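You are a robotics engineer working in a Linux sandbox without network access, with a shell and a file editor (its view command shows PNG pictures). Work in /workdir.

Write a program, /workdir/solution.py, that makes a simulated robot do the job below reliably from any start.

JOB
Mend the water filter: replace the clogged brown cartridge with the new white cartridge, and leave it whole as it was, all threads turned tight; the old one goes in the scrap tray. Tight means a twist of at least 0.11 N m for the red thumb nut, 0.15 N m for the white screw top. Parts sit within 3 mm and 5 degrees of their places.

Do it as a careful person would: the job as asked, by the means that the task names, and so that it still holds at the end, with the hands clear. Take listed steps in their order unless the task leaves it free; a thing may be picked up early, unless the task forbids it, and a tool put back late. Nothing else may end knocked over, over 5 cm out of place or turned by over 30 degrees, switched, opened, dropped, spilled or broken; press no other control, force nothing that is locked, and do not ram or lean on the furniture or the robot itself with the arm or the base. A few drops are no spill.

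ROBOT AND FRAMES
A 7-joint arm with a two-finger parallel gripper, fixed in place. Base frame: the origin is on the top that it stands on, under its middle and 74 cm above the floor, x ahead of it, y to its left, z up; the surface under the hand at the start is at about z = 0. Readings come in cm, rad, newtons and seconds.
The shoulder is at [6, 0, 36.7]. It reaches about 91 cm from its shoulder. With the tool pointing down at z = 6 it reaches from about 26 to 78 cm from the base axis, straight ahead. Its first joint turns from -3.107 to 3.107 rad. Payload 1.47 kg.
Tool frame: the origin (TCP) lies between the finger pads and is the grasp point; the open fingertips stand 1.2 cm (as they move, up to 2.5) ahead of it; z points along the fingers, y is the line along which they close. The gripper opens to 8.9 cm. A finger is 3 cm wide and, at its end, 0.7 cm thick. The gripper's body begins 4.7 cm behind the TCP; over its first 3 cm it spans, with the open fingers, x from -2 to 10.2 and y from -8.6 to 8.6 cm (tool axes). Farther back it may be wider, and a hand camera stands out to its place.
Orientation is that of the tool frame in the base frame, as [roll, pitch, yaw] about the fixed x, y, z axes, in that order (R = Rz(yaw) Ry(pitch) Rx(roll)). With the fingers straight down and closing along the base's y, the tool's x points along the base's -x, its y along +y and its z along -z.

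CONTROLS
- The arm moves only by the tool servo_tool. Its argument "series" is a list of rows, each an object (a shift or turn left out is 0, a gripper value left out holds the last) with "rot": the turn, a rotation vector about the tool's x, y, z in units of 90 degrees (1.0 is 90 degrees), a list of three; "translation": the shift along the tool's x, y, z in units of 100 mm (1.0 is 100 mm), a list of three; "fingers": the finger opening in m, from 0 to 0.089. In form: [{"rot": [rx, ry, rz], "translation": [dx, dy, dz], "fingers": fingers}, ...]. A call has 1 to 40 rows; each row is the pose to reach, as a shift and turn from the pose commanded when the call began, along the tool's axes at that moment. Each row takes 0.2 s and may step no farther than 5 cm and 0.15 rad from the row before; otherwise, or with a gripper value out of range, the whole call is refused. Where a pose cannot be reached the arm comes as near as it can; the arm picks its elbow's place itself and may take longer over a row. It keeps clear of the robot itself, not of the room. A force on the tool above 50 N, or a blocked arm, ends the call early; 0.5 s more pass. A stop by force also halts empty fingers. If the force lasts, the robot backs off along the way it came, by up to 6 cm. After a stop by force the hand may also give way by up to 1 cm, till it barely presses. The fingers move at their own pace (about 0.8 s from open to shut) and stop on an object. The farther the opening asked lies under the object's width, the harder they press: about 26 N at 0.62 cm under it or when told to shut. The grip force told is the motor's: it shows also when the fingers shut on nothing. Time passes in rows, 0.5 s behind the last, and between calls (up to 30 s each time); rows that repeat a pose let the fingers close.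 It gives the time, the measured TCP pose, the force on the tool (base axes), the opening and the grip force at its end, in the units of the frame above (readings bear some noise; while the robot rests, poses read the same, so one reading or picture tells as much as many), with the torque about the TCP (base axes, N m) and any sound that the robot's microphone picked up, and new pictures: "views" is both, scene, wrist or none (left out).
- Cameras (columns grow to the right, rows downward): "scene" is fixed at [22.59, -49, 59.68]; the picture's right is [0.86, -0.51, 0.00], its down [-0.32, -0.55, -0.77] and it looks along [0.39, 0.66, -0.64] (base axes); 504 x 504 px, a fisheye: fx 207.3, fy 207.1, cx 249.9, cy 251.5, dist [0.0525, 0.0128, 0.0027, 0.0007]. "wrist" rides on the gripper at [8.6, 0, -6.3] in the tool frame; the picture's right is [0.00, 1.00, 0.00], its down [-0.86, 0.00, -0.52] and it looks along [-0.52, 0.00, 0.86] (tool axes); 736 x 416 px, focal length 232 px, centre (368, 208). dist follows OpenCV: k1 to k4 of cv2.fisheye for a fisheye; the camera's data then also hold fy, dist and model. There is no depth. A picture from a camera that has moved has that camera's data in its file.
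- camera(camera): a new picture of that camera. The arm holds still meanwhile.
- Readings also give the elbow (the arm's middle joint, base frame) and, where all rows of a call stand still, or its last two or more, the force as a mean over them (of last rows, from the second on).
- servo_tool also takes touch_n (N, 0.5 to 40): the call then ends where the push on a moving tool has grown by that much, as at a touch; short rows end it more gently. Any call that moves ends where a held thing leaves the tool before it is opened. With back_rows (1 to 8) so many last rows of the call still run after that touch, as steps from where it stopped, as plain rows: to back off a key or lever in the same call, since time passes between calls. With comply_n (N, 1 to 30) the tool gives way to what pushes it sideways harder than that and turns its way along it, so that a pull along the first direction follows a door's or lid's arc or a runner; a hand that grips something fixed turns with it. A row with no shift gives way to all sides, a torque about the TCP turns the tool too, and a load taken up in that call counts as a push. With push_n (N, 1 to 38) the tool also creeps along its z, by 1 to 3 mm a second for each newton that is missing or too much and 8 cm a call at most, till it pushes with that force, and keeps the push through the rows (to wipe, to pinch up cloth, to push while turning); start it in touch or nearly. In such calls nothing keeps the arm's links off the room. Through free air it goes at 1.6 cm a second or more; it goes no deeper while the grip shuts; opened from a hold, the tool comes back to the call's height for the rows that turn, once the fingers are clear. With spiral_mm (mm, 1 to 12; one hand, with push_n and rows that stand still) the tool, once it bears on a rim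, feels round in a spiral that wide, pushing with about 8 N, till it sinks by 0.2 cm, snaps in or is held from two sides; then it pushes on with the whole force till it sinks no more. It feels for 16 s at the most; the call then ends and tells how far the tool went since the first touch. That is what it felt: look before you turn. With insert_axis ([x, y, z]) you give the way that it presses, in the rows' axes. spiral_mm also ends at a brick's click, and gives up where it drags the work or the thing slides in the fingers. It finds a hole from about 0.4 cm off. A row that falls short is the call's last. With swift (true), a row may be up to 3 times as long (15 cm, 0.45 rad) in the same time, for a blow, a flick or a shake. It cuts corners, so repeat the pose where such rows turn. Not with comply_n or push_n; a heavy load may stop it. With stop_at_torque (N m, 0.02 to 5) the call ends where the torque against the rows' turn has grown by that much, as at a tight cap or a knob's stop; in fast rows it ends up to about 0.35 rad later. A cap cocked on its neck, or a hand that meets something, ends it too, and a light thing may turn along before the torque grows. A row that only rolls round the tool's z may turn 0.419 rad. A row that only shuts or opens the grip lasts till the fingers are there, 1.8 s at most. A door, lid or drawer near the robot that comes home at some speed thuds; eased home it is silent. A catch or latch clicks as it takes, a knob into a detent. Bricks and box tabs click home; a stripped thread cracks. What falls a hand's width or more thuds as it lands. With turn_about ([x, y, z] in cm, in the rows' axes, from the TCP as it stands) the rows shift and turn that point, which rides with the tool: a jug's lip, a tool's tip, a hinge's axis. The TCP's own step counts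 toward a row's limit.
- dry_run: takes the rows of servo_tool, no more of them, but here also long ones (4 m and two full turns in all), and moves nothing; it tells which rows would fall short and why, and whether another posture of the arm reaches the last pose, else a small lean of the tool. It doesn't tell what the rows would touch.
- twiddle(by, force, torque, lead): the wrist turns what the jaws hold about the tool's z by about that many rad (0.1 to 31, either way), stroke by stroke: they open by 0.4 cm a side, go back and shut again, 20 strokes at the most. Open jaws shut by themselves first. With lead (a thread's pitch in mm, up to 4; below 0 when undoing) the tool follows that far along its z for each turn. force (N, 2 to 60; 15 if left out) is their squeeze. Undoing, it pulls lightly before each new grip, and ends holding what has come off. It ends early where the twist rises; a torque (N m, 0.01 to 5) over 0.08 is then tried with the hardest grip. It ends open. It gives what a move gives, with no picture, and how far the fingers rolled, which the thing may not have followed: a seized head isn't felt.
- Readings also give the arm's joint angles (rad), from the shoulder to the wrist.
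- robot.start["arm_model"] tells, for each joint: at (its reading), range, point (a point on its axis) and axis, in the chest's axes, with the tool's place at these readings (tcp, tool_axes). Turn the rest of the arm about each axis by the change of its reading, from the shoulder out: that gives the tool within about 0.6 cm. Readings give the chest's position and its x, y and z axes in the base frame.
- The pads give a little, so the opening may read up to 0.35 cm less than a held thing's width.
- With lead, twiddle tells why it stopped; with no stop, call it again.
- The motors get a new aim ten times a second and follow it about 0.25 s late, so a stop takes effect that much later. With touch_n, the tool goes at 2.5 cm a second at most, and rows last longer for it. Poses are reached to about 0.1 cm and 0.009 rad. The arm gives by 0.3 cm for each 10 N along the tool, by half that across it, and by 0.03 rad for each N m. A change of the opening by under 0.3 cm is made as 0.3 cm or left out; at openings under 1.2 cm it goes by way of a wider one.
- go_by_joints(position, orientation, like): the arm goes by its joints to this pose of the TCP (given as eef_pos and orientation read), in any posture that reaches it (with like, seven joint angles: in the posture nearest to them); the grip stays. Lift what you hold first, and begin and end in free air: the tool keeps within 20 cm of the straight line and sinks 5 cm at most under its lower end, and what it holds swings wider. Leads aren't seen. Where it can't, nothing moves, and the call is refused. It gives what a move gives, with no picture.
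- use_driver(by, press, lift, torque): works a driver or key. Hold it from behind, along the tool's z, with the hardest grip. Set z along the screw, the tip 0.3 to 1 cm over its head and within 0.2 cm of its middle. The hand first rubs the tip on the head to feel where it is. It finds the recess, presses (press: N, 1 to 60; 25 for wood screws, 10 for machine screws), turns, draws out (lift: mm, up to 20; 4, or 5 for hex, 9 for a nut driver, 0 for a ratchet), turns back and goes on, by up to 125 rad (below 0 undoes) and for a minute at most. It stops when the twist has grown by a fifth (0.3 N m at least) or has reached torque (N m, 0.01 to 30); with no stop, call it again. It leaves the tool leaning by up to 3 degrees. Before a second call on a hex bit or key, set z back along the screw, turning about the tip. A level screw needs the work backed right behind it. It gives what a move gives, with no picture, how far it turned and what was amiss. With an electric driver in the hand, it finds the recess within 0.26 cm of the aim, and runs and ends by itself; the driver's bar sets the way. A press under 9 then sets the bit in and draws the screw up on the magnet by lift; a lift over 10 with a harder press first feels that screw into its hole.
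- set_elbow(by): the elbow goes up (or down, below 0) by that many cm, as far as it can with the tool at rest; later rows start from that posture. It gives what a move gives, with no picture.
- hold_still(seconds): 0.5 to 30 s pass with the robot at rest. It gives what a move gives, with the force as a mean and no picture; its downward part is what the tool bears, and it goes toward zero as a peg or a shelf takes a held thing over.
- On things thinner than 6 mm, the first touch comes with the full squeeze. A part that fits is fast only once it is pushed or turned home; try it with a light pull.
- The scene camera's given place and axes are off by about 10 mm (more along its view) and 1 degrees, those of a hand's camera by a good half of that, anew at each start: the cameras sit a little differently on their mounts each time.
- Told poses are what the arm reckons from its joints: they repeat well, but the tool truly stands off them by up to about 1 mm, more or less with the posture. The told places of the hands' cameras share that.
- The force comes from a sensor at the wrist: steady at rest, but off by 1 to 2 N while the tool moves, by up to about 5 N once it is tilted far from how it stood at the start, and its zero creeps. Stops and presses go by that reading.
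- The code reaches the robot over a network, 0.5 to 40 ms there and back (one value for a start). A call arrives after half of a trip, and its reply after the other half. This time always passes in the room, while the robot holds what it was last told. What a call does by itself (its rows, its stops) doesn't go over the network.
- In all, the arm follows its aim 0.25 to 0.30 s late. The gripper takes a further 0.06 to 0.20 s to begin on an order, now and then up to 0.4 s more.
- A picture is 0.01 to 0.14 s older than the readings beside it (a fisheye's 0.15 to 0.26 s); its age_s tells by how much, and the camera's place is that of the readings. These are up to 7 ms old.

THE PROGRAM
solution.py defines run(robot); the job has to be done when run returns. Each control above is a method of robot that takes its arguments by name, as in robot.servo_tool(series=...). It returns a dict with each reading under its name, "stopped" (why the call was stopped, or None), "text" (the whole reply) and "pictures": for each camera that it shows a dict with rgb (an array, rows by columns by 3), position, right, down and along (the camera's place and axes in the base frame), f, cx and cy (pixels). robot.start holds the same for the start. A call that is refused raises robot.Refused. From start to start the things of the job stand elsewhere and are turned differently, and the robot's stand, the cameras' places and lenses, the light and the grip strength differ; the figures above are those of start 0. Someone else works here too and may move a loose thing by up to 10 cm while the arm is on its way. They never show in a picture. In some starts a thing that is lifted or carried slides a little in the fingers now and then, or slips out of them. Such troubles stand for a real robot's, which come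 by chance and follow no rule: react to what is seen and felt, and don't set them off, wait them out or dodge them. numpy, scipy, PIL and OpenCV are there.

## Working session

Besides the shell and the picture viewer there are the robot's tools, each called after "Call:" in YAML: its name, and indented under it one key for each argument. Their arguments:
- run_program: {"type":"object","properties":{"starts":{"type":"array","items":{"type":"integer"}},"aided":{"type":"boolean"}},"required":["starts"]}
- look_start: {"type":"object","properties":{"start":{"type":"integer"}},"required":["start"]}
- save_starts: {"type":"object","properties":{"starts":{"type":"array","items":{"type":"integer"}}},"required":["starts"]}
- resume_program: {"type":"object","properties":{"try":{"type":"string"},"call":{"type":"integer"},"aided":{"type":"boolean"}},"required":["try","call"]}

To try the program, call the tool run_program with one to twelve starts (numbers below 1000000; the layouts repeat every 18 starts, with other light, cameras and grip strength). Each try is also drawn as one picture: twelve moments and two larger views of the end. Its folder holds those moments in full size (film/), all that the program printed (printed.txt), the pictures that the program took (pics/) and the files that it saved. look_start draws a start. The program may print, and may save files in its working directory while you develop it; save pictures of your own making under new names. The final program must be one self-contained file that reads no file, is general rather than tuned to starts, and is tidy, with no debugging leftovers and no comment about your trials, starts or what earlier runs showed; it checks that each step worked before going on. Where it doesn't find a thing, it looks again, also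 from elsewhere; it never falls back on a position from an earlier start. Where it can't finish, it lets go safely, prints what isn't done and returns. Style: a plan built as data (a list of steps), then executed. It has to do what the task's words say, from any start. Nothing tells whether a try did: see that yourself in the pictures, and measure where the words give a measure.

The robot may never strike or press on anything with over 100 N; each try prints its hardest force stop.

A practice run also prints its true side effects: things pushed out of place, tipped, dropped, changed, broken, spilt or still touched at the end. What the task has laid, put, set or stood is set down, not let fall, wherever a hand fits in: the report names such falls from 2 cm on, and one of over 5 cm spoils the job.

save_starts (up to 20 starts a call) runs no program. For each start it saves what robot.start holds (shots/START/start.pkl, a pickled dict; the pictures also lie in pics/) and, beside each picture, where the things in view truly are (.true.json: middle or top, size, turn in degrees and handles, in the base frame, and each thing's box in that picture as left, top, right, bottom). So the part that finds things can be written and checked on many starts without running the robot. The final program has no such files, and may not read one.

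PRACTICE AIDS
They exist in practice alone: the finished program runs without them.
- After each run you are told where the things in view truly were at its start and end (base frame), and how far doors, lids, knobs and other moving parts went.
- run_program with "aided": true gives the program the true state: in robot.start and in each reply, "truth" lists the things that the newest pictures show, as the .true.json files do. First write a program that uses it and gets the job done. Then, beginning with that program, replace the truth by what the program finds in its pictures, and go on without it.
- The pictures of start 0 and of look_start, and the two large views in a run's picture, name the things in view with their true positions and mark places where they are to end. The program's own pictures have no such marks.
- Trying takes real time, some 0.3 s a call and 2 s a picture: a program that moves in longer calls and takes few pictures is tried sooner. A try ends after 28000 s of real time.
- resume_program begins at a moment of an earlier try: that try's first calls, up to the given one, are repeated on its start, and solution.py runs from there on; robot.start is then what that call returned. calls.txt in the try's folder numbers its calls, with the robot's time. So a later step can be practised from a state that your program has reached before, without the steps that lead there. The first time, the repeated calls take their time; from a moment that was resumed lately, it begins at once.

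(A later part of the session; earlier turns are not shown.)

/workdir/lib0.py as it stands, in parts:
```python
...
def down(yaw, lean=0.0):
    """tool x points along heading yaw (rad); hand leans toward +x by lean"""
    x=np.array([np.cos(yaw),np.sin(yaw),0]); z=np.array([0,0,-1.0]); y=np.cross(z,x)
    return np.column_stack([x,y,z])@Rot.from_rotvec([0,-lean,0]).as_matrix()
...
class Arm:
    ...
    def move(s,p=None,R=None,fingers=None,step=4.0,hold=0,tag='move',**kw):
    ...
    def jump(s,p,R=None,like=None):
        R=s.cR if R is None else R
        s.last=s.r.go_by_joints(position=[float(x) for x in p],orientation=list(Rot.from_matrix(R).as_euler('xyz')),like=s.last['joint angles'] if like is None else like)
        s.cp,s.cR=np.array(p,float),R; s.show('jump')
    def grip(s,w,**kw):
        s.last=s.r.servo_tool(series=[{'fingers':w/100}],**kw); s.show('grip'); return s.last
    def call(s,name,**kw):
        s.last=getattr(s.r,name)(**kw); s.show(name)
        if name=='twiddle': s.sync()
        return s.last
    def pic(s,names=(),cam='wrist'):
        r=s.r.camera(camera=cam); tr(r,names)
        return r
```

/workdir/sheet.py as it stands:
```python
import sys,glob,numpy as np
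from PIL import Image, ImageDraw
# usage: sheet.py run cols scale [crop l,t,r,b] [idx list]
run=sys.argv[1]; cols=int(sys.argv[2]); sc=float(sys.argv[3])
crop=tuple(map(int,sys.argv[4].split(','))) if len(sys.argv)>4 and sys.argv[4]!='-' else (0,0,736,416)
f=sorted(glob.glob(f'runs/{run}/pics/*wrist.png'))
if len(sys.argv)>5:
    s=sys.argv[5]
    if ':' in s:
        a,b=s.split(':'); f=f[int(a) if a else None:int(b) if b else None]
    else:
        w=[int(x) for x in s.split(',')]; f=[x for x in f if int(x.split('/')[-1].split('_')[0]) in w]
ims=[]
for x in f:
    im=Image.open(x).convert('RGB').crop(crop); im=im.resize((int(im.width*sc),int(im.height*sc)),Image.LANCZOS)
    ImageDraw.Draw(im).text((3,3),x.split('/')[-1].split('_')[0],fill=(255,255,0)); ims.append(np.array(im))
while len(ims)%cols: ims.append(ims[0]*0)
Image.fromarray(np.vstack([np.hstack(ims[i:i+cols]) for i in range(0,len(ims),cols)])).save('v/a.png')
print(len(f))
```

View /workdir/v/a.png

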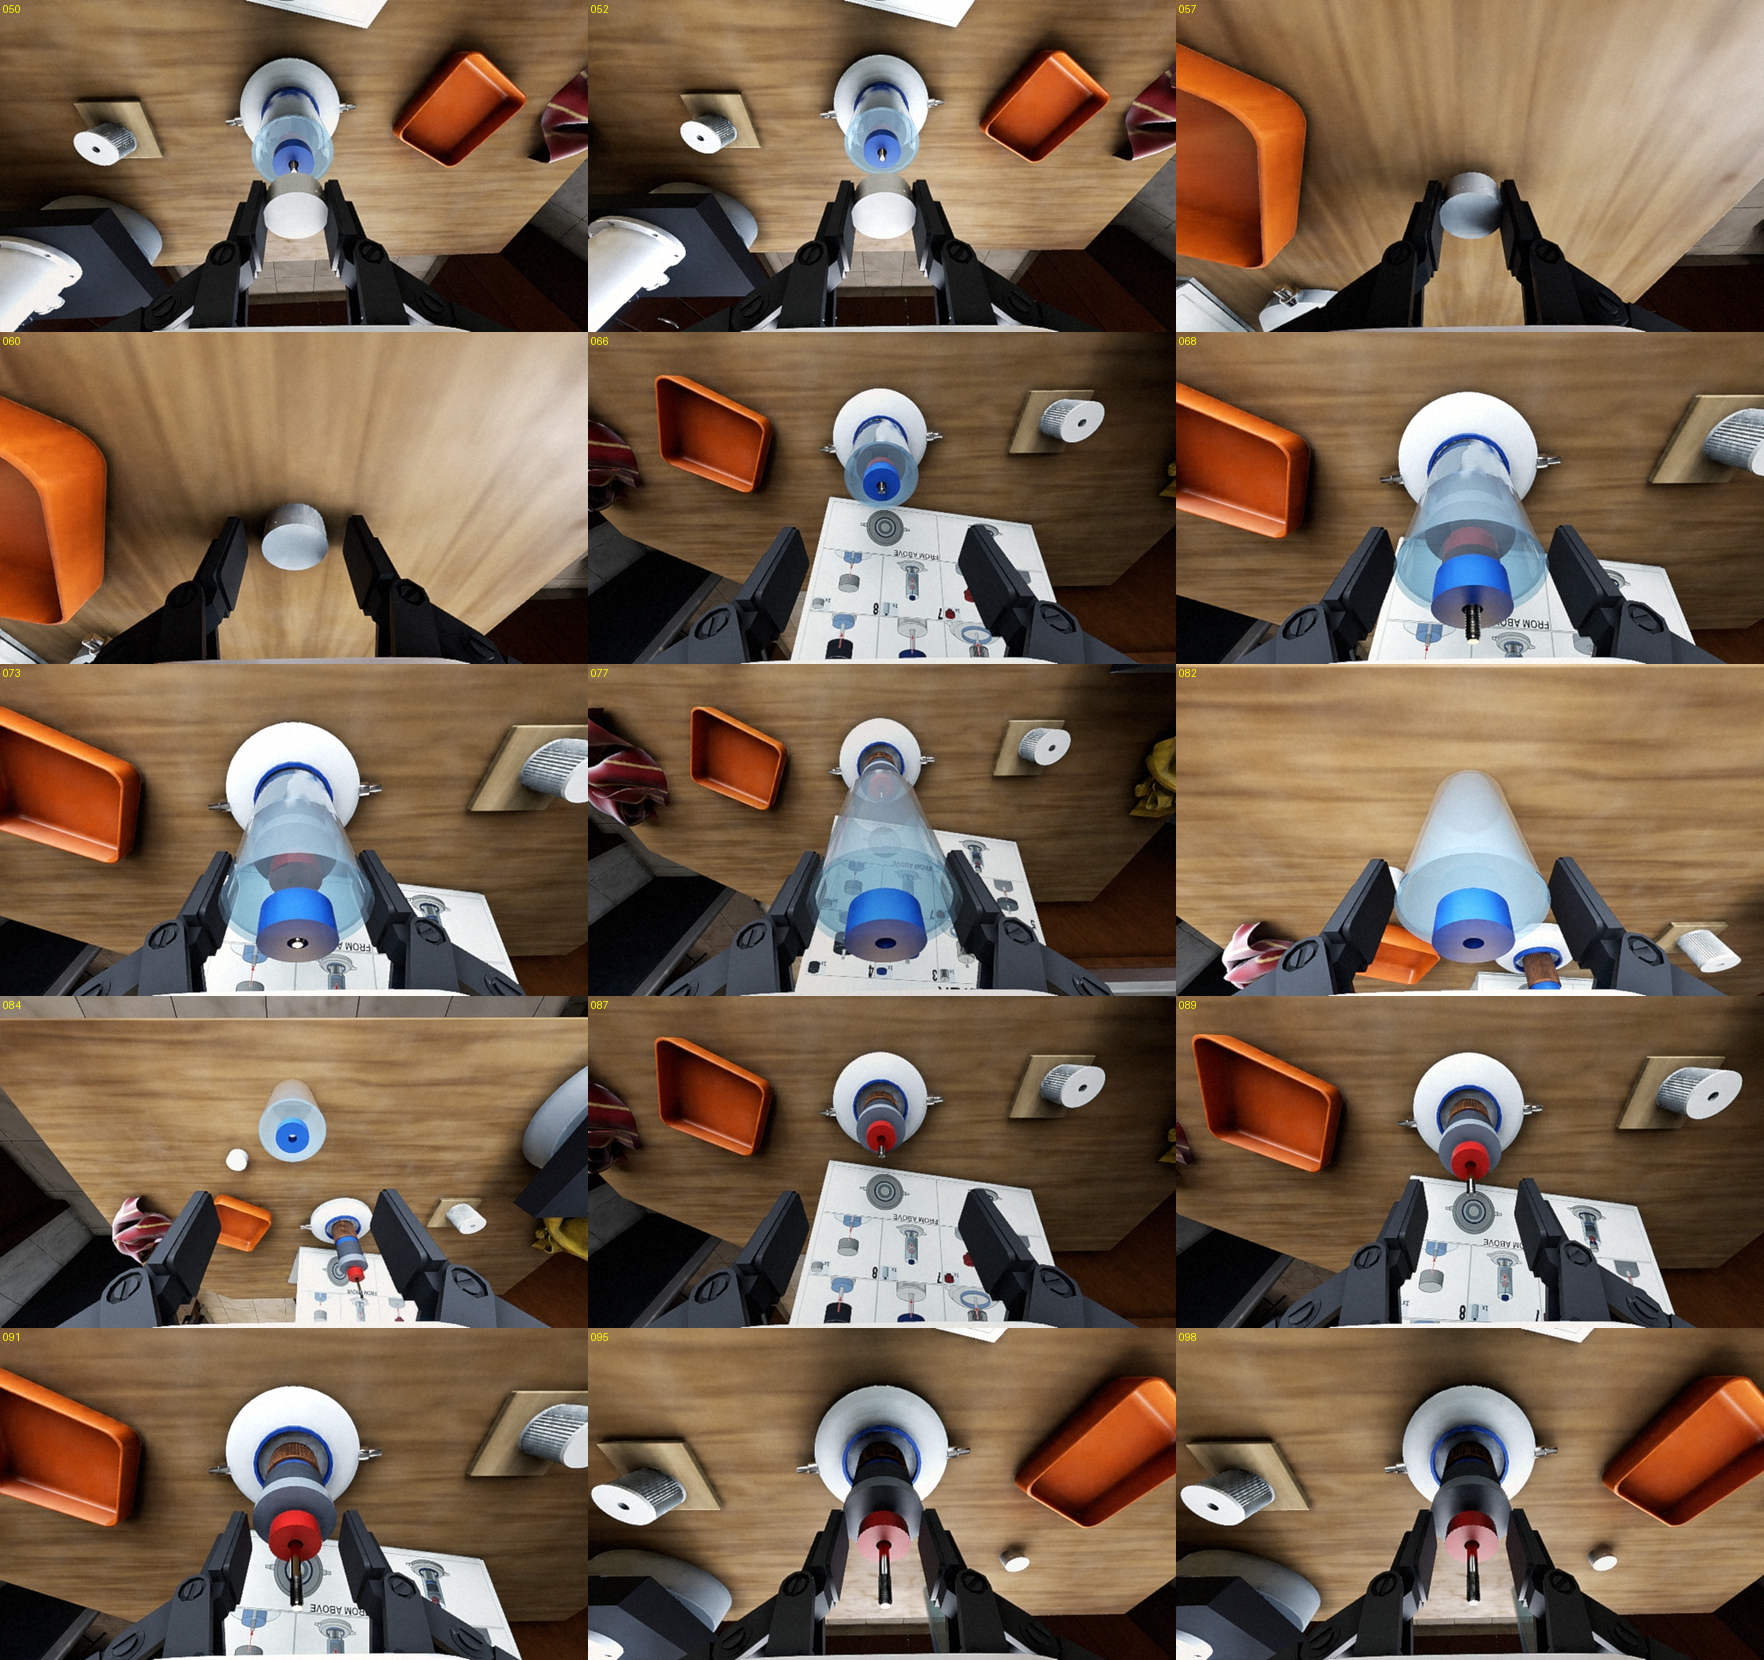

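```bash
cd /workdir; cat > e4.py <<'EOF'
def run(robot):
    a=Arm(robot)
    c=np.array([25.7,-40.6])
    def at(P,z): return [P[0],P[1],z]
    a.move(at(c,a.cp[2]+0.3),down(0),step=0.5)
    a.move(at(c,21),down(0),step=0.7,touch_n=5); a.pic(['nut'])
    a.call('hold_still',seconds=0.5)
    R=down(-np.pi/2)
    P=[-2,-64]
    a.move(at(P,21),R)
    a.move(at(P,3.5),R); a.pic(['nut'])
    a.move(at(P,1.5),R,touch_n=2,step=0.2)
    a.grip(6); a.pic(['nut'])
    a.move(at(P,21),R); a.pic(['nut'])
    a.move(at(c,21),R,fingers=0.08); a.jump(at(c,21),R);a.pic()
    a.move(at(c,12.7),R,touch_n=4,step=1);a.pic()
    a.grip(5.1); a.move(at(c,20),step=0.7,touch_n=5); a.pic(['plate']);a.call('hold_still',seconds=0.5)
    P=[-2,-38]
    a.move(at(P,21),R)
    a.move(at(P,3.2),R); a.pic(['plate'])
    a.move(at(P,1.5),R,touch_n=2,step=0.2)
    a.grip(8); a.pic(['plate'])
    a.move(at(P,24),R); a.pic(['plate'])
    R=down(np.pi,np.radians(35))
    a.move(at(c,24),down(-2.5,0.3))
    a.move(at(c,24),R); a.jump(at(c,24),R); a.pic()
    for name,z0,d,P in (('carbon',7.3,5.0,[14,-68]),('spacer',6.2,4.4,[14,-56]),('clogged',2.4,5.0,None)):
        a.move(at(c,24),R)
        a.move(at(c,z0+2.9),R,touch_n=4,step=1); a.pic([name,'base'])
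        a.grip(d-0.3); a.pic([name])
        a.move(at(c,21),step=0.7,touch_n=5); a.pic([name]);a.call('hold_still',seconds=0.5)
        if P is None: break
        R2=down(-np.pi/2-0.6,np.radians(35))
        a.move(at(P,21),R2)
        a.move(at(P,3.8),R2); a.pic([name])
        a.move(at(P,2.0),R2,touch_n=2,step=0.2)
        a.grip(8); a.pic([name])
        a.move(at(P,24),R2); a.pic([name])
EOF
cat lib0.py e4.py > solution.py; tail -3 runs/004_start0/calls.txt
```

```text
87 383.5 s camera
88 418.3 s twiddle
89 418.3 s camera
```

Call:
resume_program:
  try: "004_start0"
  call: 89
  aided: true

```text
start 0: the program ran to its end; ended at 522 s after 73 calls; force stops 0; side effects: none; picture: runs/005_start0/film.png
truly, at the start (base frame, cm): water filter base middle [25.7, -40.6, 8.3], turned -84.0 degrees; new white cartridge middle [22.5, -14.0, 2.8], turned -95.0 degrees; blue spacer middle [25.7, -40.6, 6.7], turned -84.0 degrees; carbon block middle [25.7, -40.6, 8.8], turned -84.0 degrees; pressure plate middle [25.7, -40.6, 10.8], turned -84.0 degrees; filter cover middle [25.7, -40.6, 8.9], turned -84.0 degrees; red thumb nut middle [25.7, -40.6, 12.3], turned -84.0 degrees; white screw top middle [25.7, -40.6, 16.4], turned -84.0 degrees; clogged brown cartridge middle [25.7, -40.6, 4.2], turned -84.0 degrees; filter scrap top [25.1, -65.1, 0.4], turned -119.0 degrees; scrap tray middle [25.1, -65.1, 1.5], turned -119.0 degrees; cartridge board middle [23.4, -14.8, 0.4], turned -90.0 degrees
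truly, at the end (base frame, cm): water filter base middle [33.6, -30.4, 8.3], turned -98.0 degrees; new white cartridge middle [22.5, -14.0, 2.8], turned -95.0 degrees; blue spacer middle [33.7, -30.4, 6.8], turned -72.0 degrees; carbon block middle [16.0, -63.7, 1.5], turned 19.0 degrees; pressure plate middle [-1.9, -37.9, 0.6], turned -83.0 degrees; filter cover middle [-2.1, -52.4, 6.7], turned -80.0 degrees; filter scrap top [25.3, -66.3, 0.4], turned -119.0 degrees; water filter leaflet middle [50.5, -31.5, 13.3], turned -100.0 degrees; cartridge board middle [23.4, -14.8, 0.4], turned -90.0 degrees; scrap tray middle [25.3, -66.3, 1.5], turned -119.0 degrees
 4.12 0.1 q [-1.684, 1.682, 1.566, 0.431, 2.108, -1.632, -1.937] joints allow a turn about the tool's z of: [0.0, 0.0]
grip t 504.2 p [20.37, -49.55, 10.4] err [6.37 6.45 8.4 ] [-0.045 -0.031 -0.313] F [0.9, -0.6, -0.2] T [0.06, 0.09, 0.08] w 8.0 0.0 q [-1.684, 1.681, 1.564, 0.433, 2.11, -1.63, -1.937] mean force: [0.88, -0.51, -0.32] joints allow a turn about the tool's z of: [0.0, 0.0]
   TRUE blue spacer [33.7, -30.4, 6.8] -72.0 0 [6.2, 7.3]
move t 506.2 p [19.92, -48.69, 27.72] err [5.92 7.31 3.72] [-0.045 -0.029 -0.312] F [0.9, -0.4, -0.3] T [0.04, 0.09, 0.07] w 8.0 0.1 q [-1.698, 1.18, 0.717, 0.634, 3.054, -1.656, -1.977] out of reach, approached as far as the arm can: row 5 (row 5: joint 5, 6 at its end (1 is at the shoulder); short by 0.9 cm and 0.0 rad) joints allow a turn about the tool's z of: [4.887, -1.222]
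   TRUE blue spacer [33.7, -30.4, 6.8] -72.0 0 [6.2, 7.3]
move t 508.2 p [35.64, -37.59, 27.48] err [9.94 3.01 3.48] [-0.044 -0.03  -0.313] F [0.0, 0.0, 0.2] T [-0.02, 0.03, -0.02] w 8.0 0.2 q [-2.21, 0.459, 1.274, 2.021, 3.081, -0.457, -0.738] joints allow a turn about the tool's z of: [3.665, -3.316]
move t 515.5 p [36.19, -38.33, 11.66] err [10.49  2.27  6.36] [-0.042 -0.028 -0.31 ] F [0.8, -0.2, 0.5] T [0.01, 0.07, -0.04] w 8.0 0.1 q [-1.843, 0.682, 0.901, 2.114, 2.578, -0.101, -0.349] joints allow a turn about the tool's z of: [3.84, -3.665] stopped in row 17: the force on the tool changed by as much as was asked; the commanded pose now lies on the row's line, as far along as the tool got
   TRUE water filter base [33.6, -30.4, 8.3] -98.0 0 [0.0, 16.6]
   TRUE clogged brown cartridge [33.6, -30.3, 4.2] -71.0 0 [2.2, 6.2]
grip t 516.7 p [36.14, -38.41, 11.66] err [10.44  2.19  0.  ] [-0.042 -0.03  -0.31 ] F [0.4, -0.2, 0.1] T [-0.01, 0.06, 0.0] w 4.72 0.2 q [-1.848, 0.684, 0.902, 2.112, 2.574, -0.103, -0.349] mean force: [0.53, -0.16, 0.16] joints allow a turn about the tool's z of: [3.84, -3.665]
   TRUE clogged brown cartridge [33.6, -30.3, 4.2] -71.0 0 [2.2, 6.2]
move t 521.1 p [35.89, -37.92, 21.01] err [10.19  2.68  0.01] [-0.043 -0.027 -0.31 ] F [0.5, -0.1, 0.3] T [-0.01, 0.07, 0.0] w 4.72 0.0 q [-2.117, 0.604, 1.251, 2.103, 2.625, -0.325, -0.335] joints allow a turn about the tool's z of: [3.84, -3.491]
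hold_still t 522.2 p [35.89, -37.91, 20.98] err [10.19  2.69 -0.02] [-0.043 -0.027 -0.31 ] F [0.3, -0.2, 0.1] T [-0.01, 0.05, 0.01] w 4.72 0.1 q [-2.117, 0.604, 1.251, 2.103, 2.623, -0.325, -0.337] mean force: [0.37, -0.14, 0.18]
```

```bash
cd /workdir; sed -e 's/joints allow a turn[^]]*]//; s/mean force/mf/; s/T \[[^]]*\]//; s/the force on the tool changed.*//' runs/005_start0/printed.txt | cut -c1-300 | head -75;  python3 sheet.py 005_start0 3 0.8 - -18:-6
```

```text
move t 419.1 p [25.77, -40.65, 15.78] err [ 0.07 -0.05  0.1 ] [-0.    -0.     0.003] F [0.8, -0.5, 0.5]  w 2.88 25.3 q [-1.491, 0.241, 0.368, 2.306, -0.148, 0.616, -1.016] 
move t 421.8 p [25.7, -40.57, 21.06] err [0.   0.03 0.06] [0.002 0.    0.003] F [0.7, -0.1, -0.1]  w 2.88 26.2 q [-1.497, 0.115, 0.382, 2.276, -0.061, 0.761, -1.077] 
   TRUE red thumb nut [25.6, -40.5, 19.3] -76.0 2 [18.2, 20.3]
hold_still t 422.9 p [25.7, -40.56, 21.03] err [0.   0.04 0.03] [0.002 0.    0.003] F [0.6, -0.1, -0.2]  w 2.88 26.4 q [-1.497, 0.115, 0.382, 2.276, -0.061, 0.759, -1.077] mf: [0.64, -0.1, -0.1]
move t 426.1 p [-1.89, -64.15, 21.09] err [ 0.11 -0.15  0.09] [-0.005  0.004  0.007] F [0.5, 0.1, 0.4]  w 2.88 25.8 q [-1.665, 0.714, -0.037, 1.36, 0.024, 1.063, -0.141] 
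move t 427.8 p [-1.87, -64.12, 3.47] err [ 0.13 -0.12 -0.03] [ 0.    -0.002  0.007] F [0.4, -0.1, 0.0]  w 2.88 25.9 q [-1.681, 1.021, -0.017, 1.356, 0.023, 0.764, -0.141] 
   TRUE red thumb nut [-1.9, -64.0, 1.7] -166.0 1 [0.7, 2.7]
move t 429.6 p [-1.89, -64.17, 2.8] err [ 0.11 -0.17  1.3 ] [ 0.    -0.002  0.007] F [0.3, -0.1, 0.9]  w 2.88 25.8 q [-1.681, 1.038, -0.017, 1.346, 0.024, 0.757, -0.143]  stopped in row 6: 
grip t 430.8 p [-1.85, -64.06, 2.78] err [ 0.15 -0.06 -0.02] [ 0.    -0.002  0.007] F [0.3, -0.2, 0.1]  w 6.0 0.0 q [-1.679, 1.035, -0.017, 1.351, 0.024, 0.756, -0.141] mf: [0.42, -0.13, 0.44] 
   TRUE red thumb nut [-1.9, -64.0, 1.0] -166.0 0 [0.0, 1.9]
move t 432.6 p [-1.83, -64.1, 21.03] err [ 0.17 -0.1   0.03] [ 0.    -0.001  0.007] F [0.5, -0.1, 0.3]  w 6.0 0.0 q [-1.66, 0.717, -0.047, 1.354, 0.037, 1.072, -0.148] 
   TRUE red thumb nut [-1.9, -64.0, 1.0] -166.0 0 [0.0, 1.9]
move t 435.2 p [25.69, -40.58, 21.05] err [-0.01  0.02  0.05] [-0.002 -0.001  0.007] F [0.4, 0.1, 0.3]  w 8.0 0.2 q [-1.232, 0.106, 0.115, 2.278, -0.017, 0.756, 0.459] 
jump t 436.0 p [25.72, -40.59, 21.03] err [0.02 0.01 0.03] [-0.    -0.002 -0.002] F [0.3, -0.3, 0.3]  w 8.0 0.0 q [-1.232, 0.108, 0.115, 2.278, -0.016, 0.757, 0.464]
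move t 440.0 p [25.69, -40.61, 12.7] err [-0.01 -0.01  0.  ] [-0.    -0.002 -0.002] F [0.4, -0.1, 0.7]  w 8.0 0.0 q [-1.208, 0.3, 0.086, 2.316, -0.047, 0.525, 0.487] 
grip t 441.2 p [25.69, -40.61, 12.69] err [-0.01 -0.01 -0.01] [-0.    -0.002 -0.002] F [0.2, 0.0, 0.8]  w 5.35 17.3 q [-1.208, 0.3, 0.086, 2.316, -0.047, 0.525, 0.487] mf: [0.47, -0.09, 0.61] 
move t 444.6 p [25.66, -40.6, 19.99] err [-0.04  0.   -0.01] [ 0.002 -0.002 -0.002] F [0.5, -0.1, -0.5]  w 5.35 17.1 q [-1.201, 0.129, 0.082, 2.285, -0.014, 0.728, 0.463] 
   TRUE pressure plate [25.6, -40.6, 18.1] -84.0 0 [17.5, 18.7]
hold_still t 445.7 p [25.66, -40.61, 19.98] err [-0.04 -0.01 -0.02] [ 0.002 -0.    -0.002] F [0.1, 0.0, -0.5]  w 5.35 16.7 q [-1.201, 0.129, 0.082, 2.285, -0.014, 0.728, 0.463] mf: [0.28, -0.13, -0.49]
move t 448.5 p [-1.94, -37.96, 20.97] err [ 0.06  0.04 -0.03] [-0.    -0.    -0.002] F [0.2, -0.2, -0.3]  w 5.35 17.4 q [-1.477, -0.087, -0.3, 2.506, -0.04, 0.719, -0.175] 
move t 450.1 p [-1.98, -38.02, 3.18] err [ 0.02 -0.02 -0.02] [ 0.     0.002 -0.002] F [0.1, -0.2, 0.0]  w 5.35 17.3 q [-1.642, 0.476, -0.089, 2.499, 0.239, 0.171, -0.386] 
   TRUE pressure plate [-2.0, -37.9, 1.3] -84.0 0 [0.8, 1.9]
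move t 451.9 p [-1.94, -38.11, 2.43] err [ 0.06 -0.11  0.93] [-0.    -0.    -0.002] F [0.6, -0.1, 0.4]  w 5.35 17.5 q [-1.651, 0.506, -0.079, 2.489, 0.246, 0.152, -0.389]  stopped in row 6: 
grip t 453.1 p [-1.89, -38.02, 2.42] err [ 0.11 -0.02 -0.01] [-0.    -0.    -0.002] F [0.5, -0.5, 0.1]  w 8.0 0.1 q [-1.651, 0.504, -0.077, 2.492, 0.246, 0.15, -0.389] mf: [0.52, -0.3, 0.24] 
   TRUE pressure plate [-1.9, -37.9, 0.6] -83.0 0 [0.0, 1.1]
move t 454.9 p [-1.9, -37.92, 23.93] err [ 0.1   0.08 -0.07] [-0.    -0.    -0.002] F [0.4, 0.1, 0.1]  w 7.95 0.2 q [-1.482, -0.155, -0.291, 2.475, -0.061, 0.815, -0.157] 
   TRUE pressure plate [-1.9, -37.9, 0.6] -83.0 0 [0.0, 1.1]
move t 457.8 p [25.64, -40.62, 23.97] err [-0.06 -0.02 -0.03] [ 0.002 -0.004  0.003] F [0.5, -0.3, -0.4]  w 8.0 0.0 q [-1.19, 0.12, -0.056, 2.161, 0.354, 0.988, 1.037] 
move t 460.4 p [25.75, -40.57, 24.04] err [0.05 0.03 0.04] [-0.     0.004 -0.001] F [0.4, -0.1, 0.0]  w 8.0 0.0 q [-1.229, 0.014, -0.103, 2.382, 0.88, 0.805, 1.159] 
jump t 461.3 p [25.75, -40.57, 24.03] err [0.05 0.03 0.03] [-0.     0.004 -0.001] F [0.3, -0.1, -0.2]  w 8.0 0.1 q [-1.229, 0.014, -0.103, 2.381, 0.881, 0.805, 1.159]
move t 462.1 p [25.75, -40.57, 24.03] err [0.05 0.03 0.03] [-0.     0.004 -0.001] F [0.3, 0.1, 0.1]  w 8.0 0.1 q [-1.229, 0.014, -0.103, 2.381, 0.881, 0.805, 1.159] mf: [0.43, -0.13, -0.05] 
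move t 468.2 p [25.77, -40.58, 10.19] err [ 0.07  0.02 -0.01] [0.001 0.004 0.   ] F [0.5, -0.2, 0.2]  w 8.0 0.1 q [-1.23, 0.389, -0.059, 2.332, 1.257, 0.637, 0.731] 
   TRUE water filter base [25.7, -40.6, 8.3] -84.0 0 [0.0, 16.6]
   TRUE carbon block [25.7, -40.6, 8.8] -28.0 0 [7.3, 10.3]
grip t 469.9 p [25.77, -40.56, 10.19] err [ 0.07  0.04 -0.01] [0.001 0.004 0.   ] F [0.6, 0.0, 0.4]  w 5.0 17.6 q [-1.23, 0.389, -0.059, 2.334, 1.255, 0.639, 0.733] mf: [0.6, -0.09, 0.29] 
   TRUE carbon block [25.7, -40.5, 8.8] -27.0 0 [7.3, 10.3]
move t 474.8 p [25.75, -40.54, 21.06] err [0.05 0.06 0.06] [0.001 0.004 0.   ] F [0.3, -0.1, -0.5]  w 5.0 17.6 q [-1.187, 0.084, -0.136, 2.389, 0.958, 0.759, 1.072] 
   TRUE carbon block [25.7, -40.5, 19.6] -27.0 0 [18.1, 21.1]
hold_still t 475.9 p [25.75, -40.55, 21.04] err [0.05 0.05 0.04] [0.001 0.004 0.   ] F [0.3, -0.2, -0.5]  w 5.0 17.2 q [-1.189, 0.086, -0.136, 2.389, 0.958, 0.759, 1.072] mf: [0.37, -0.19, -0.44]
move t 478.1 p [16.59, -61.72, 20.96] err [ 2.59  6.28 -0.04] [ 0.001 -0.002 -0.216] F [0.5, -1.0, -0.9]  w 5.0 17.1 q [-1.595, 1.271, 0.066, 0.421, 0.391, 1.868, 0.862] out of reach, approached as far as the arm can: row 7 (row 7: the arm is stretched; short by 3.0 cm and 0.087 rad) 
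move t 480.0 p [16.74, -62.44, 5.57] err [2.74 5.56 1.77] [-0.035 -0.025 -0.216] F [0.0, 6.1, 26.7]  w 5.0 17.2 q [-1.623, 1.506, 0.234, 0.429, 0.222, 1.606, 0.777] 
   TRUE carbon block [16.7, -62.4, 4.1] 16.0 2 [2.5, 5.8]
move t 480.8 p [16.75, -62.48, 5.57] err [2.75 5.52 3.57] [-0.037 -0.026 -0.215] F [0.1, 5.0, 26.3]  w 5.0 17.7 q [-1.623, 1.506, 0.234, 0.428, 0.222, 1.606, 0.775] out of reach, approached as far as the arm can: row 1 (row 1: the arm is stretched; short by 0.3 cm and 0.0 rad) 
grip t 483.2 p [16.73, -62.58, 5.61] err [2.73 5.42 3.61] [-0.039 -0.029 -0.214] F [0.6, -0.4, -0.4]  w 8.0 0.0 q [-1.625, 1.503, 0.234, 0.433, 0.223, 1.602, 0.771] mf: [0.64, -0.18, 0.07] 
   TRUE carbon block [16.0, -63.7, 1.5] 19.0 0 [0.0, 3.0]
move t 484.1 p [16.73, -62.59, 5.62] err [  2.73   5.41 -18.38] [-0.039 -0.029 -0.214] F [0.6, -0.3, -0.2]  w 8.0 0.1 q [-1.625, 1.503, 0.234, 0.433, 0.223, 1.602, 0.771] out of reach, approached as far as the arm can: row 1 (row 1: the arm is stretched; short by 2.1 cm and 0.052 rad) 
   TRUE carbon block [16.0, -63.7, 1.5] 19.0 0 [0.0, 3.0]
move t 486.7 p [33.33, -38.5, 5.32] err [  7.63   2.1  -18.68] [-0.029 -0.022 -0.206] F [-10.7, -4.8, 11.2]  w 8.07 1.1 q [-1.782, 0.754, 0.771, 2.194, 1.955, 0.033, 0.131] 
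move t 487.6 p [33.25, -38.38, 5.29] err [ 7.55  2.22 -3.81] [-0.022 -0.017 -0.198] F [-1.2, -2.1, 2.8]  w 8.0 0.1 q [-1.805, 0.768, 0.798, 2.201, 1.897, 0.014, 0.175]  stopped in row 1: 
   TRUE water filter base [33.6, -30.4, 8.3] -98.0 0 [0.0, 16.6]
   TRUE blue spacer [33.7, -30.4, 6.7] -72.0 0 [6.2, 7.3]
grip t 489.1 p [33.36, -38.49, 5.25] err [ 7.66  2.11 -0.04] [-0.03  -0.023 -0.206] F [0.6, 0.2, 0.1]  w 4.12 0.0 q [-1.77, 0.749, 0.757, 2.196, 1.957, 0.045, 0.133] mf: [-0.72, 0.22, 2.79] 
   TRUE blue spacer [33.7, -30.4, 6.8] -72.0 0 [6.2, 7.3]
move t 495.9 p [33.04, -38.03, 20.99] err [ 7.34  2.57 -0.01] [-0.03  -0.023 -0.206] F [0.8, 0.2, -0.1]  w 4.12 0.0 q [-2.311, 1.026, 1.581, 2.183, 1.986, -0.639, 0.033] 
   TRUE blue spacer [33.7, -30.4, 6.8] -72.0 0 [6.2, 7.3]
hold_still t 497.0 p [33.05, -38.02, 20.98] err [ 7.35  2.58 -0.02] [-0.03  -0.023 -0.206] F [0.6, 0.1, 0.0]  w 4.12 0.0 q [-2.309, 1.026, 1.581, 2.183, 1.986, -0.639, 0.033] mf: [0.78, 0.12, -0.03]
move t 499.1 p [20.13, -49.29, 21.15] err [6.13 6.71 0.15] [-0.028 -0.023 -0.313] F [1.2, -0.1, -0.5]  w 4.12 0.0 q [-1.77, 1.429, 1.318, 0.625, 2.454, -1.66, -1.819] out of reach, approached as far as the arm can: row 7 (row 7: joint 6 at its end (1 is at the shoulder); short by 2.2 cm and 0.105 ra
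move t 500.3 p [20.31, -49.51, 12.07] err [6.31 6.49 8.27] [-0.037 -0.03  -0.313] F [0.9, -0.3, 0.1]  w 4.12 0.0 q [-1.684, 1.609, 1.314, 0.436, 2.368, -1.609, -1.962] out of reach, approached as far as the arm can: row 3 (row 3: joint 6 at its end (1 is at the shoulder); short by 1.3 cm and 0.0 rad
   TRUE blue spacer [33.7, -30.4, 6.8] -72.0 0 [6.2, 7.3]
move t 502.9 p [20.38, -49.55, 10.4] err [6.38 6.45 8.4 ] [-0.045 -0.031 -0.313] F [0.8, -0.6, -0.3]  w 4.12 0.1 q [-1.684, 1.682, 1.566, 0.431, 2.108, -1.632, -1.937] 
grip t 504.2 p [20.37, -49.55, 10.4] err [6.37 6.45 8.4 ] [-0.045 -0.031 -0.313] F [0.9, -0.6, -0.2]  w 8.0 0.0 q [-1.684, 1.681, 1.564, 0.433, 2.11, -1.63, -1.937] mf: [0.88, -0.51, -0.32] 
   TRUE blue spacer [33.7, -30.4, 6.8] -72.0 0 [6.2, 7.3]
move t 506.2 p [19.92, -48.69, 27.72] err [5.92 7.31 3.72] [-0.045 -0.029 -0.312] F [0.9, -0.4, -0.3]  w 8.0 0.1 q [-1.698, 1.18, 0.717, 0.634, 3.054, -1.656, -1.977] out of reach, approached as far as the arm can: row 5 (row 5: joint 5, 6 at its end (1 is at the shoulder); short by 0.9 cm and 0.0 r
   TRUE blue spacer [33.7, -30.4, 6.8] -72.0 0 [6.2, 7.3]
move t 508.2 p [35.64, -37.59, 27.48] err [9.94 3.01 3.48] [-0.044 -0.03  -0.313] F [0.0, 0.0, 0.2]  w 8.0 0.2 q [-2.21, 0.459, 1.274, 2.021, 3.081, -0.457, -0.738] 
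move t 515.5 p [36.19, -38.33, 11.66] err [10.49  2.27  6.36] [-0.042 -0.028 -0.31 ] F [0.8, -0.2, 0.5]  w 8.0 0.1 q [-1.843, 0.682, 0.901, 2.114, 2.578, -0.101, -0.349]  stopped in row 17: 
   TRUE water filter base [33.6, -30.4, 8.3] -98.0 0 [0.0, 16.6]
   TRUE clogged brown cartridge [33.6, -30.3, 4.2] -71.0 0 [2.2, 6.2]
grip t 516.7 p [36.14, -38.41, 11.66] err [10.44  2.19  0.  ] [-0.042 -0.03  -0.31 ] F [0.4, -0.2, 0.1]  w 4.72 0.2 q [-1.848, 0.684, 0.902, 2.112, 2.574, -0.103, -0.349] mf: [0.53, -0.16, 0.16] 
   TRUE clogged brown cartridge [33.6, -30.3, 4.2] -71.0 0 [2.2, 6.2]
move t 521.1 p [35.89, -37.92, 21.01] err [10.19  2.68  0.01] [-0.043 -0.027 -0.31 ] F [0.5, -0.1, 0.3]  w 4.72 0.0 q [-2.117, 0.604, 1.251, 2.103, 2.625, -0.325, -0.335] 
hold_still t 522.2 p [35.89, -37.91, 20.98] err [10.19  2.69 -0.02] [-0.043 -0.027 -0.31 ] F [0.3, -0.2, 0.1]  w 4.72 0.1 q [-2.117, 0.604, 1.251, 2.103, 2.623, -0.325, -0.337] mf: [0.37, -0.14, 0.18]
12
```

View /workdir/v/a.png

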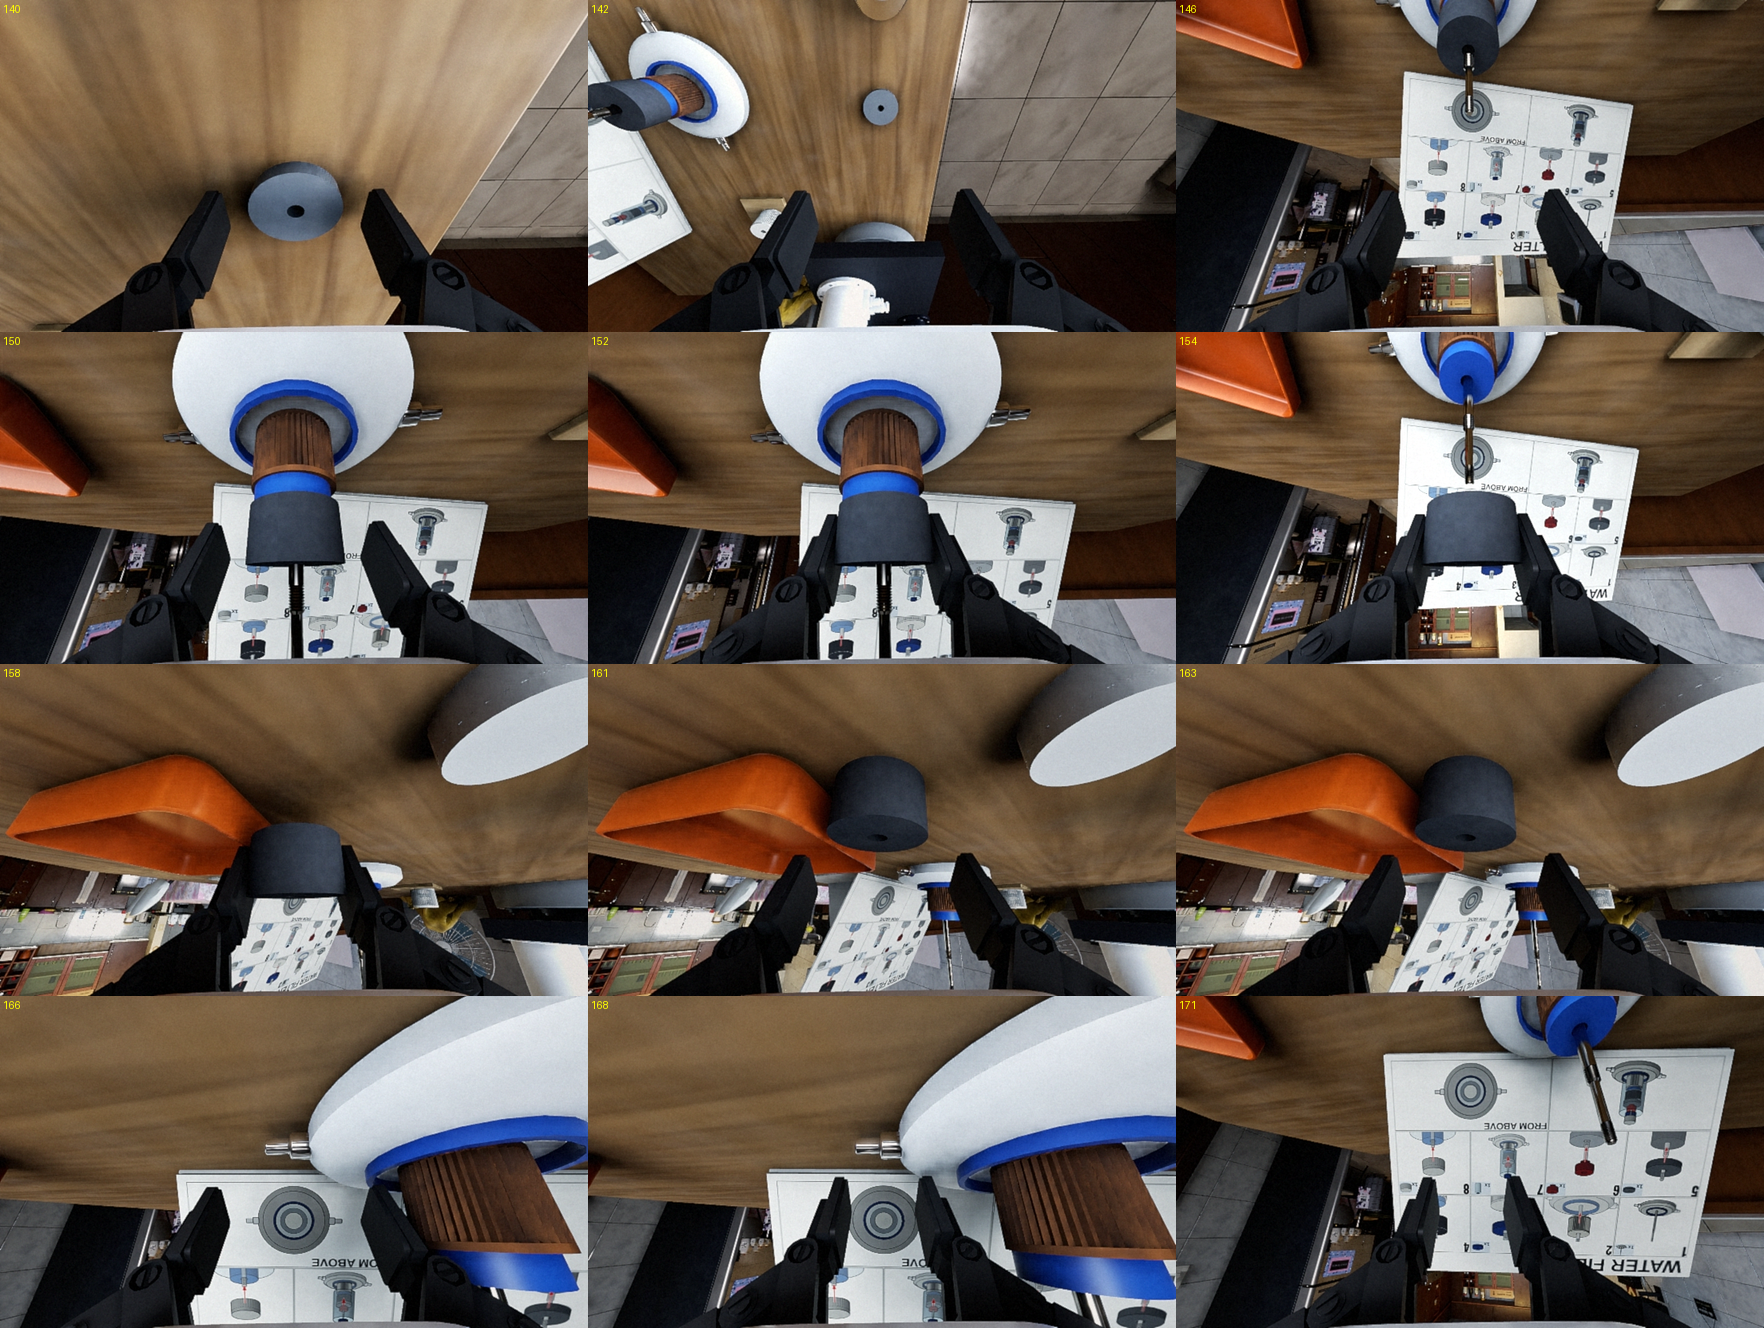

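```bash
cd /workdir; cat > geo.py <<'EOF'
import pickle,json,numpy as np,cv2
from PIL import Image
def load(png):
    d=json.load(open(png[:-4]+'.json')); d={k:(np.array(v) if isinstance(v,list) else v) for k,v in d.items()}
    d['rgb']=np.array(Image.open(png).convert('RGB')); return d
def proj(c,P):
    d=np.asarray(P,float)-c['position']; z=d@c['along']
    return np.stack([c['cx']+c['f']*(d@c['right'])/z,c['cy']+c['f']*(d@c['down'])/z],-1),z
def onz(c,uv,z):
    d=c['along']+c['right']*(uv[0]-c['cx'])/c['f']+c['down']*(uv[1]-c['cy'])/c['f']
    return c['position']+d*(z-c['position'][2])/d[2]
def ortho(c,z=0,x=(-30,70),y=(-100,100),res=0.4):
    X,Y=np.meshgrid(np.arange(x[1],x[0],-res),np.arange(y[1],y[0],-res),indexing='ij')
    uv,d=proj(c,np.stack([X,Y,X*0+z],-1)); uv[d<=0]=-10
    return cv2.remap(c['rgb'],uv[...,0].astype('f4'),uv[...,1].astype('f4'),cv2.INTER_LINEAR)
EOF
python3 -c "
from geo import *
ims=[]
for i in range(18):
    c=load(f'shots/{i}/pics/000_wrist.png'); o=ortho(c,res=0.4).copy()
    for g in range(-100,101,20): o[:,min(499,int((100-g)/0.4))]//=2
    for g in range(-20,71,20): o[min(249,int((70-g)/0.4))]//=2
    cv2.circle(o,(250,175),3,(255,0,0),-1); cv2.putText(o,str(i),(5,20),0,0.7,(255,255,0),2)
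    ims.append(o)
Image.fromarray(np.vstack([np.hstack(ims[i:i+3]) for i in range(0,18,3)])).save('v/a.png')
S=[pickle.load(open(f'shots/{i}/start.pkl','rb')) for i in range(18)]
for i,uv in ((0,(564,232)),(2,(552,165)),(5,(545,55)),(8,(177,74)),(9,(243,217)),(12,(192,138)),(1,(262,250)),(11,(228,222))):
    c=S[i]['pictures']['wrist']; print(i,onz(c,uv,10),S[i]['chest position'],S[i]['arm_model']['point'][0])
"
```

```text
0 [ 12.08479788 -13.90265466  10.        ] [0.01, 0.0, 36.7] [6.0, 0.0, 0.0]
2 [ 13.48943866 -14.18407542  10.        ] [-0.01, 0.0, 36.69] [6.0, 0.0, 0.0]
5 [ 13.53673182 -13.80847071  10.        ] [0.01, 0.0, 36.69] [6.0, 0.0, 0.0]
8 [14.11845431 21.79209352 10.        ] [0.0, 0.03, 36.71] [6.0, 0.0, 0.0]
9 [13.46349967 19.43158306 10.        ] [-0.02, 0.0, 36.7] [6.0, 0.0, 0.0]
12 [13.08650639 21.74917638 10.        ] [-0.01, -0.0, 36.7] [6.0, 0.0, 0.0]
1 [13.36606315 19.3691654  10.        ] [0.04, -0.01, 36.71] [6.0, 0.0, 0.0]
11 [13.70457407 18.9959528  10.        ] [-0.01, -0.0, 36.7] [6.0, 0.0, 0.0]
```

View /workdir/v/a.png

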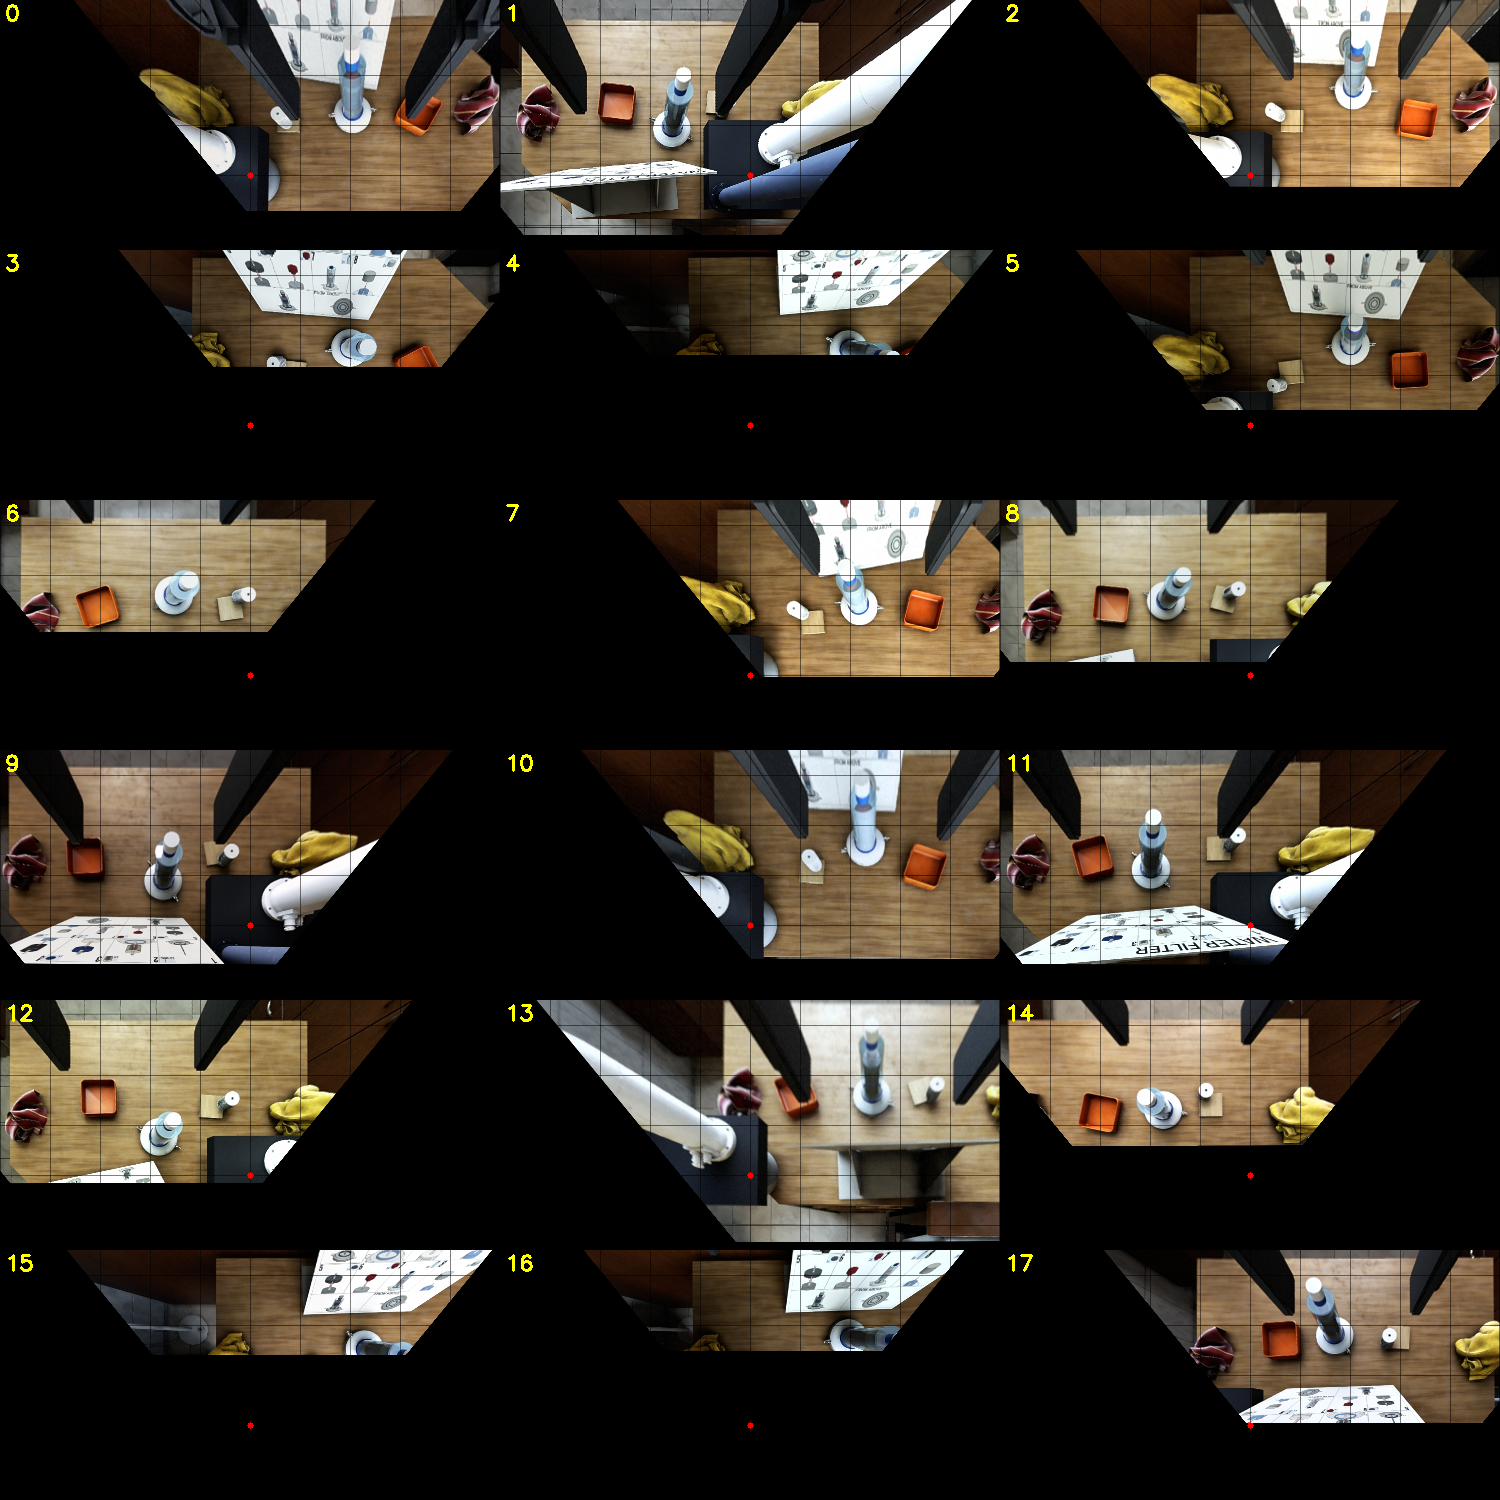

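Call:
save_starts:
  starts: [18,19,20,21,22,23,24,25,26,27,28,29,30,31,32,33,34,35]

```text
shots/18: start.pkl, pics/000_scene.true.json, pics/000_wrist.true.json
shots/19: start.pkl, pics/000_scene.true.json, pics/000_wrist.true.json
shots/20: start.pkl, pics/000_scene.true.json, pics/000_wrist.true.json
shots/21: start.pkl, pics/000_scene.true.json, pics/000_wrist.true.json
shots/22: start.pkl, pics/000_scene.true.json, pics/000_wrist.true.json
shots/23: start.pkl, pics/000_scene.true.json, pics/000_wrist.true.json
shots/24: start.pkl, pics/000_scene.true.json, pics/000_wrist.true.json
shots/25: start.pkl, pics/000_scene.true.json, pics/000_wrist.true.json
shots/26: start.pkl, pics/000_scene.true.json, pics/000_wrist.true.json
shots/27: start.pkl, pics/000_scene.true.json, pics/000_wrist.true.json
shots/28: start.pkl, pics/000_scene.true.json, pics/000_wrist.true.json
shots/29: start.pkl, pics/000_scene.true.json, pics/000_wrist.true.json
shots/30: start.pkl, pics/000_scene.true.json, pics/000_wrist.true.json
shots/31: start.pkl, pics/000_scene.true.json, pics/000_wrist.true.json
shots/32: start.pkl, pics/000_scene.true.json, pics/000_wrist.true.json
shots/33: start.pkl, pics/000_scene.true.json, pics/000_wrist.true.json
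shots/34: start.pkl, pics/000_scene.true.json, pics/000_wrist.true.json
shots/35: start.pkl, pics/000_scene.true.json, pics/000_wrist.true.json
```

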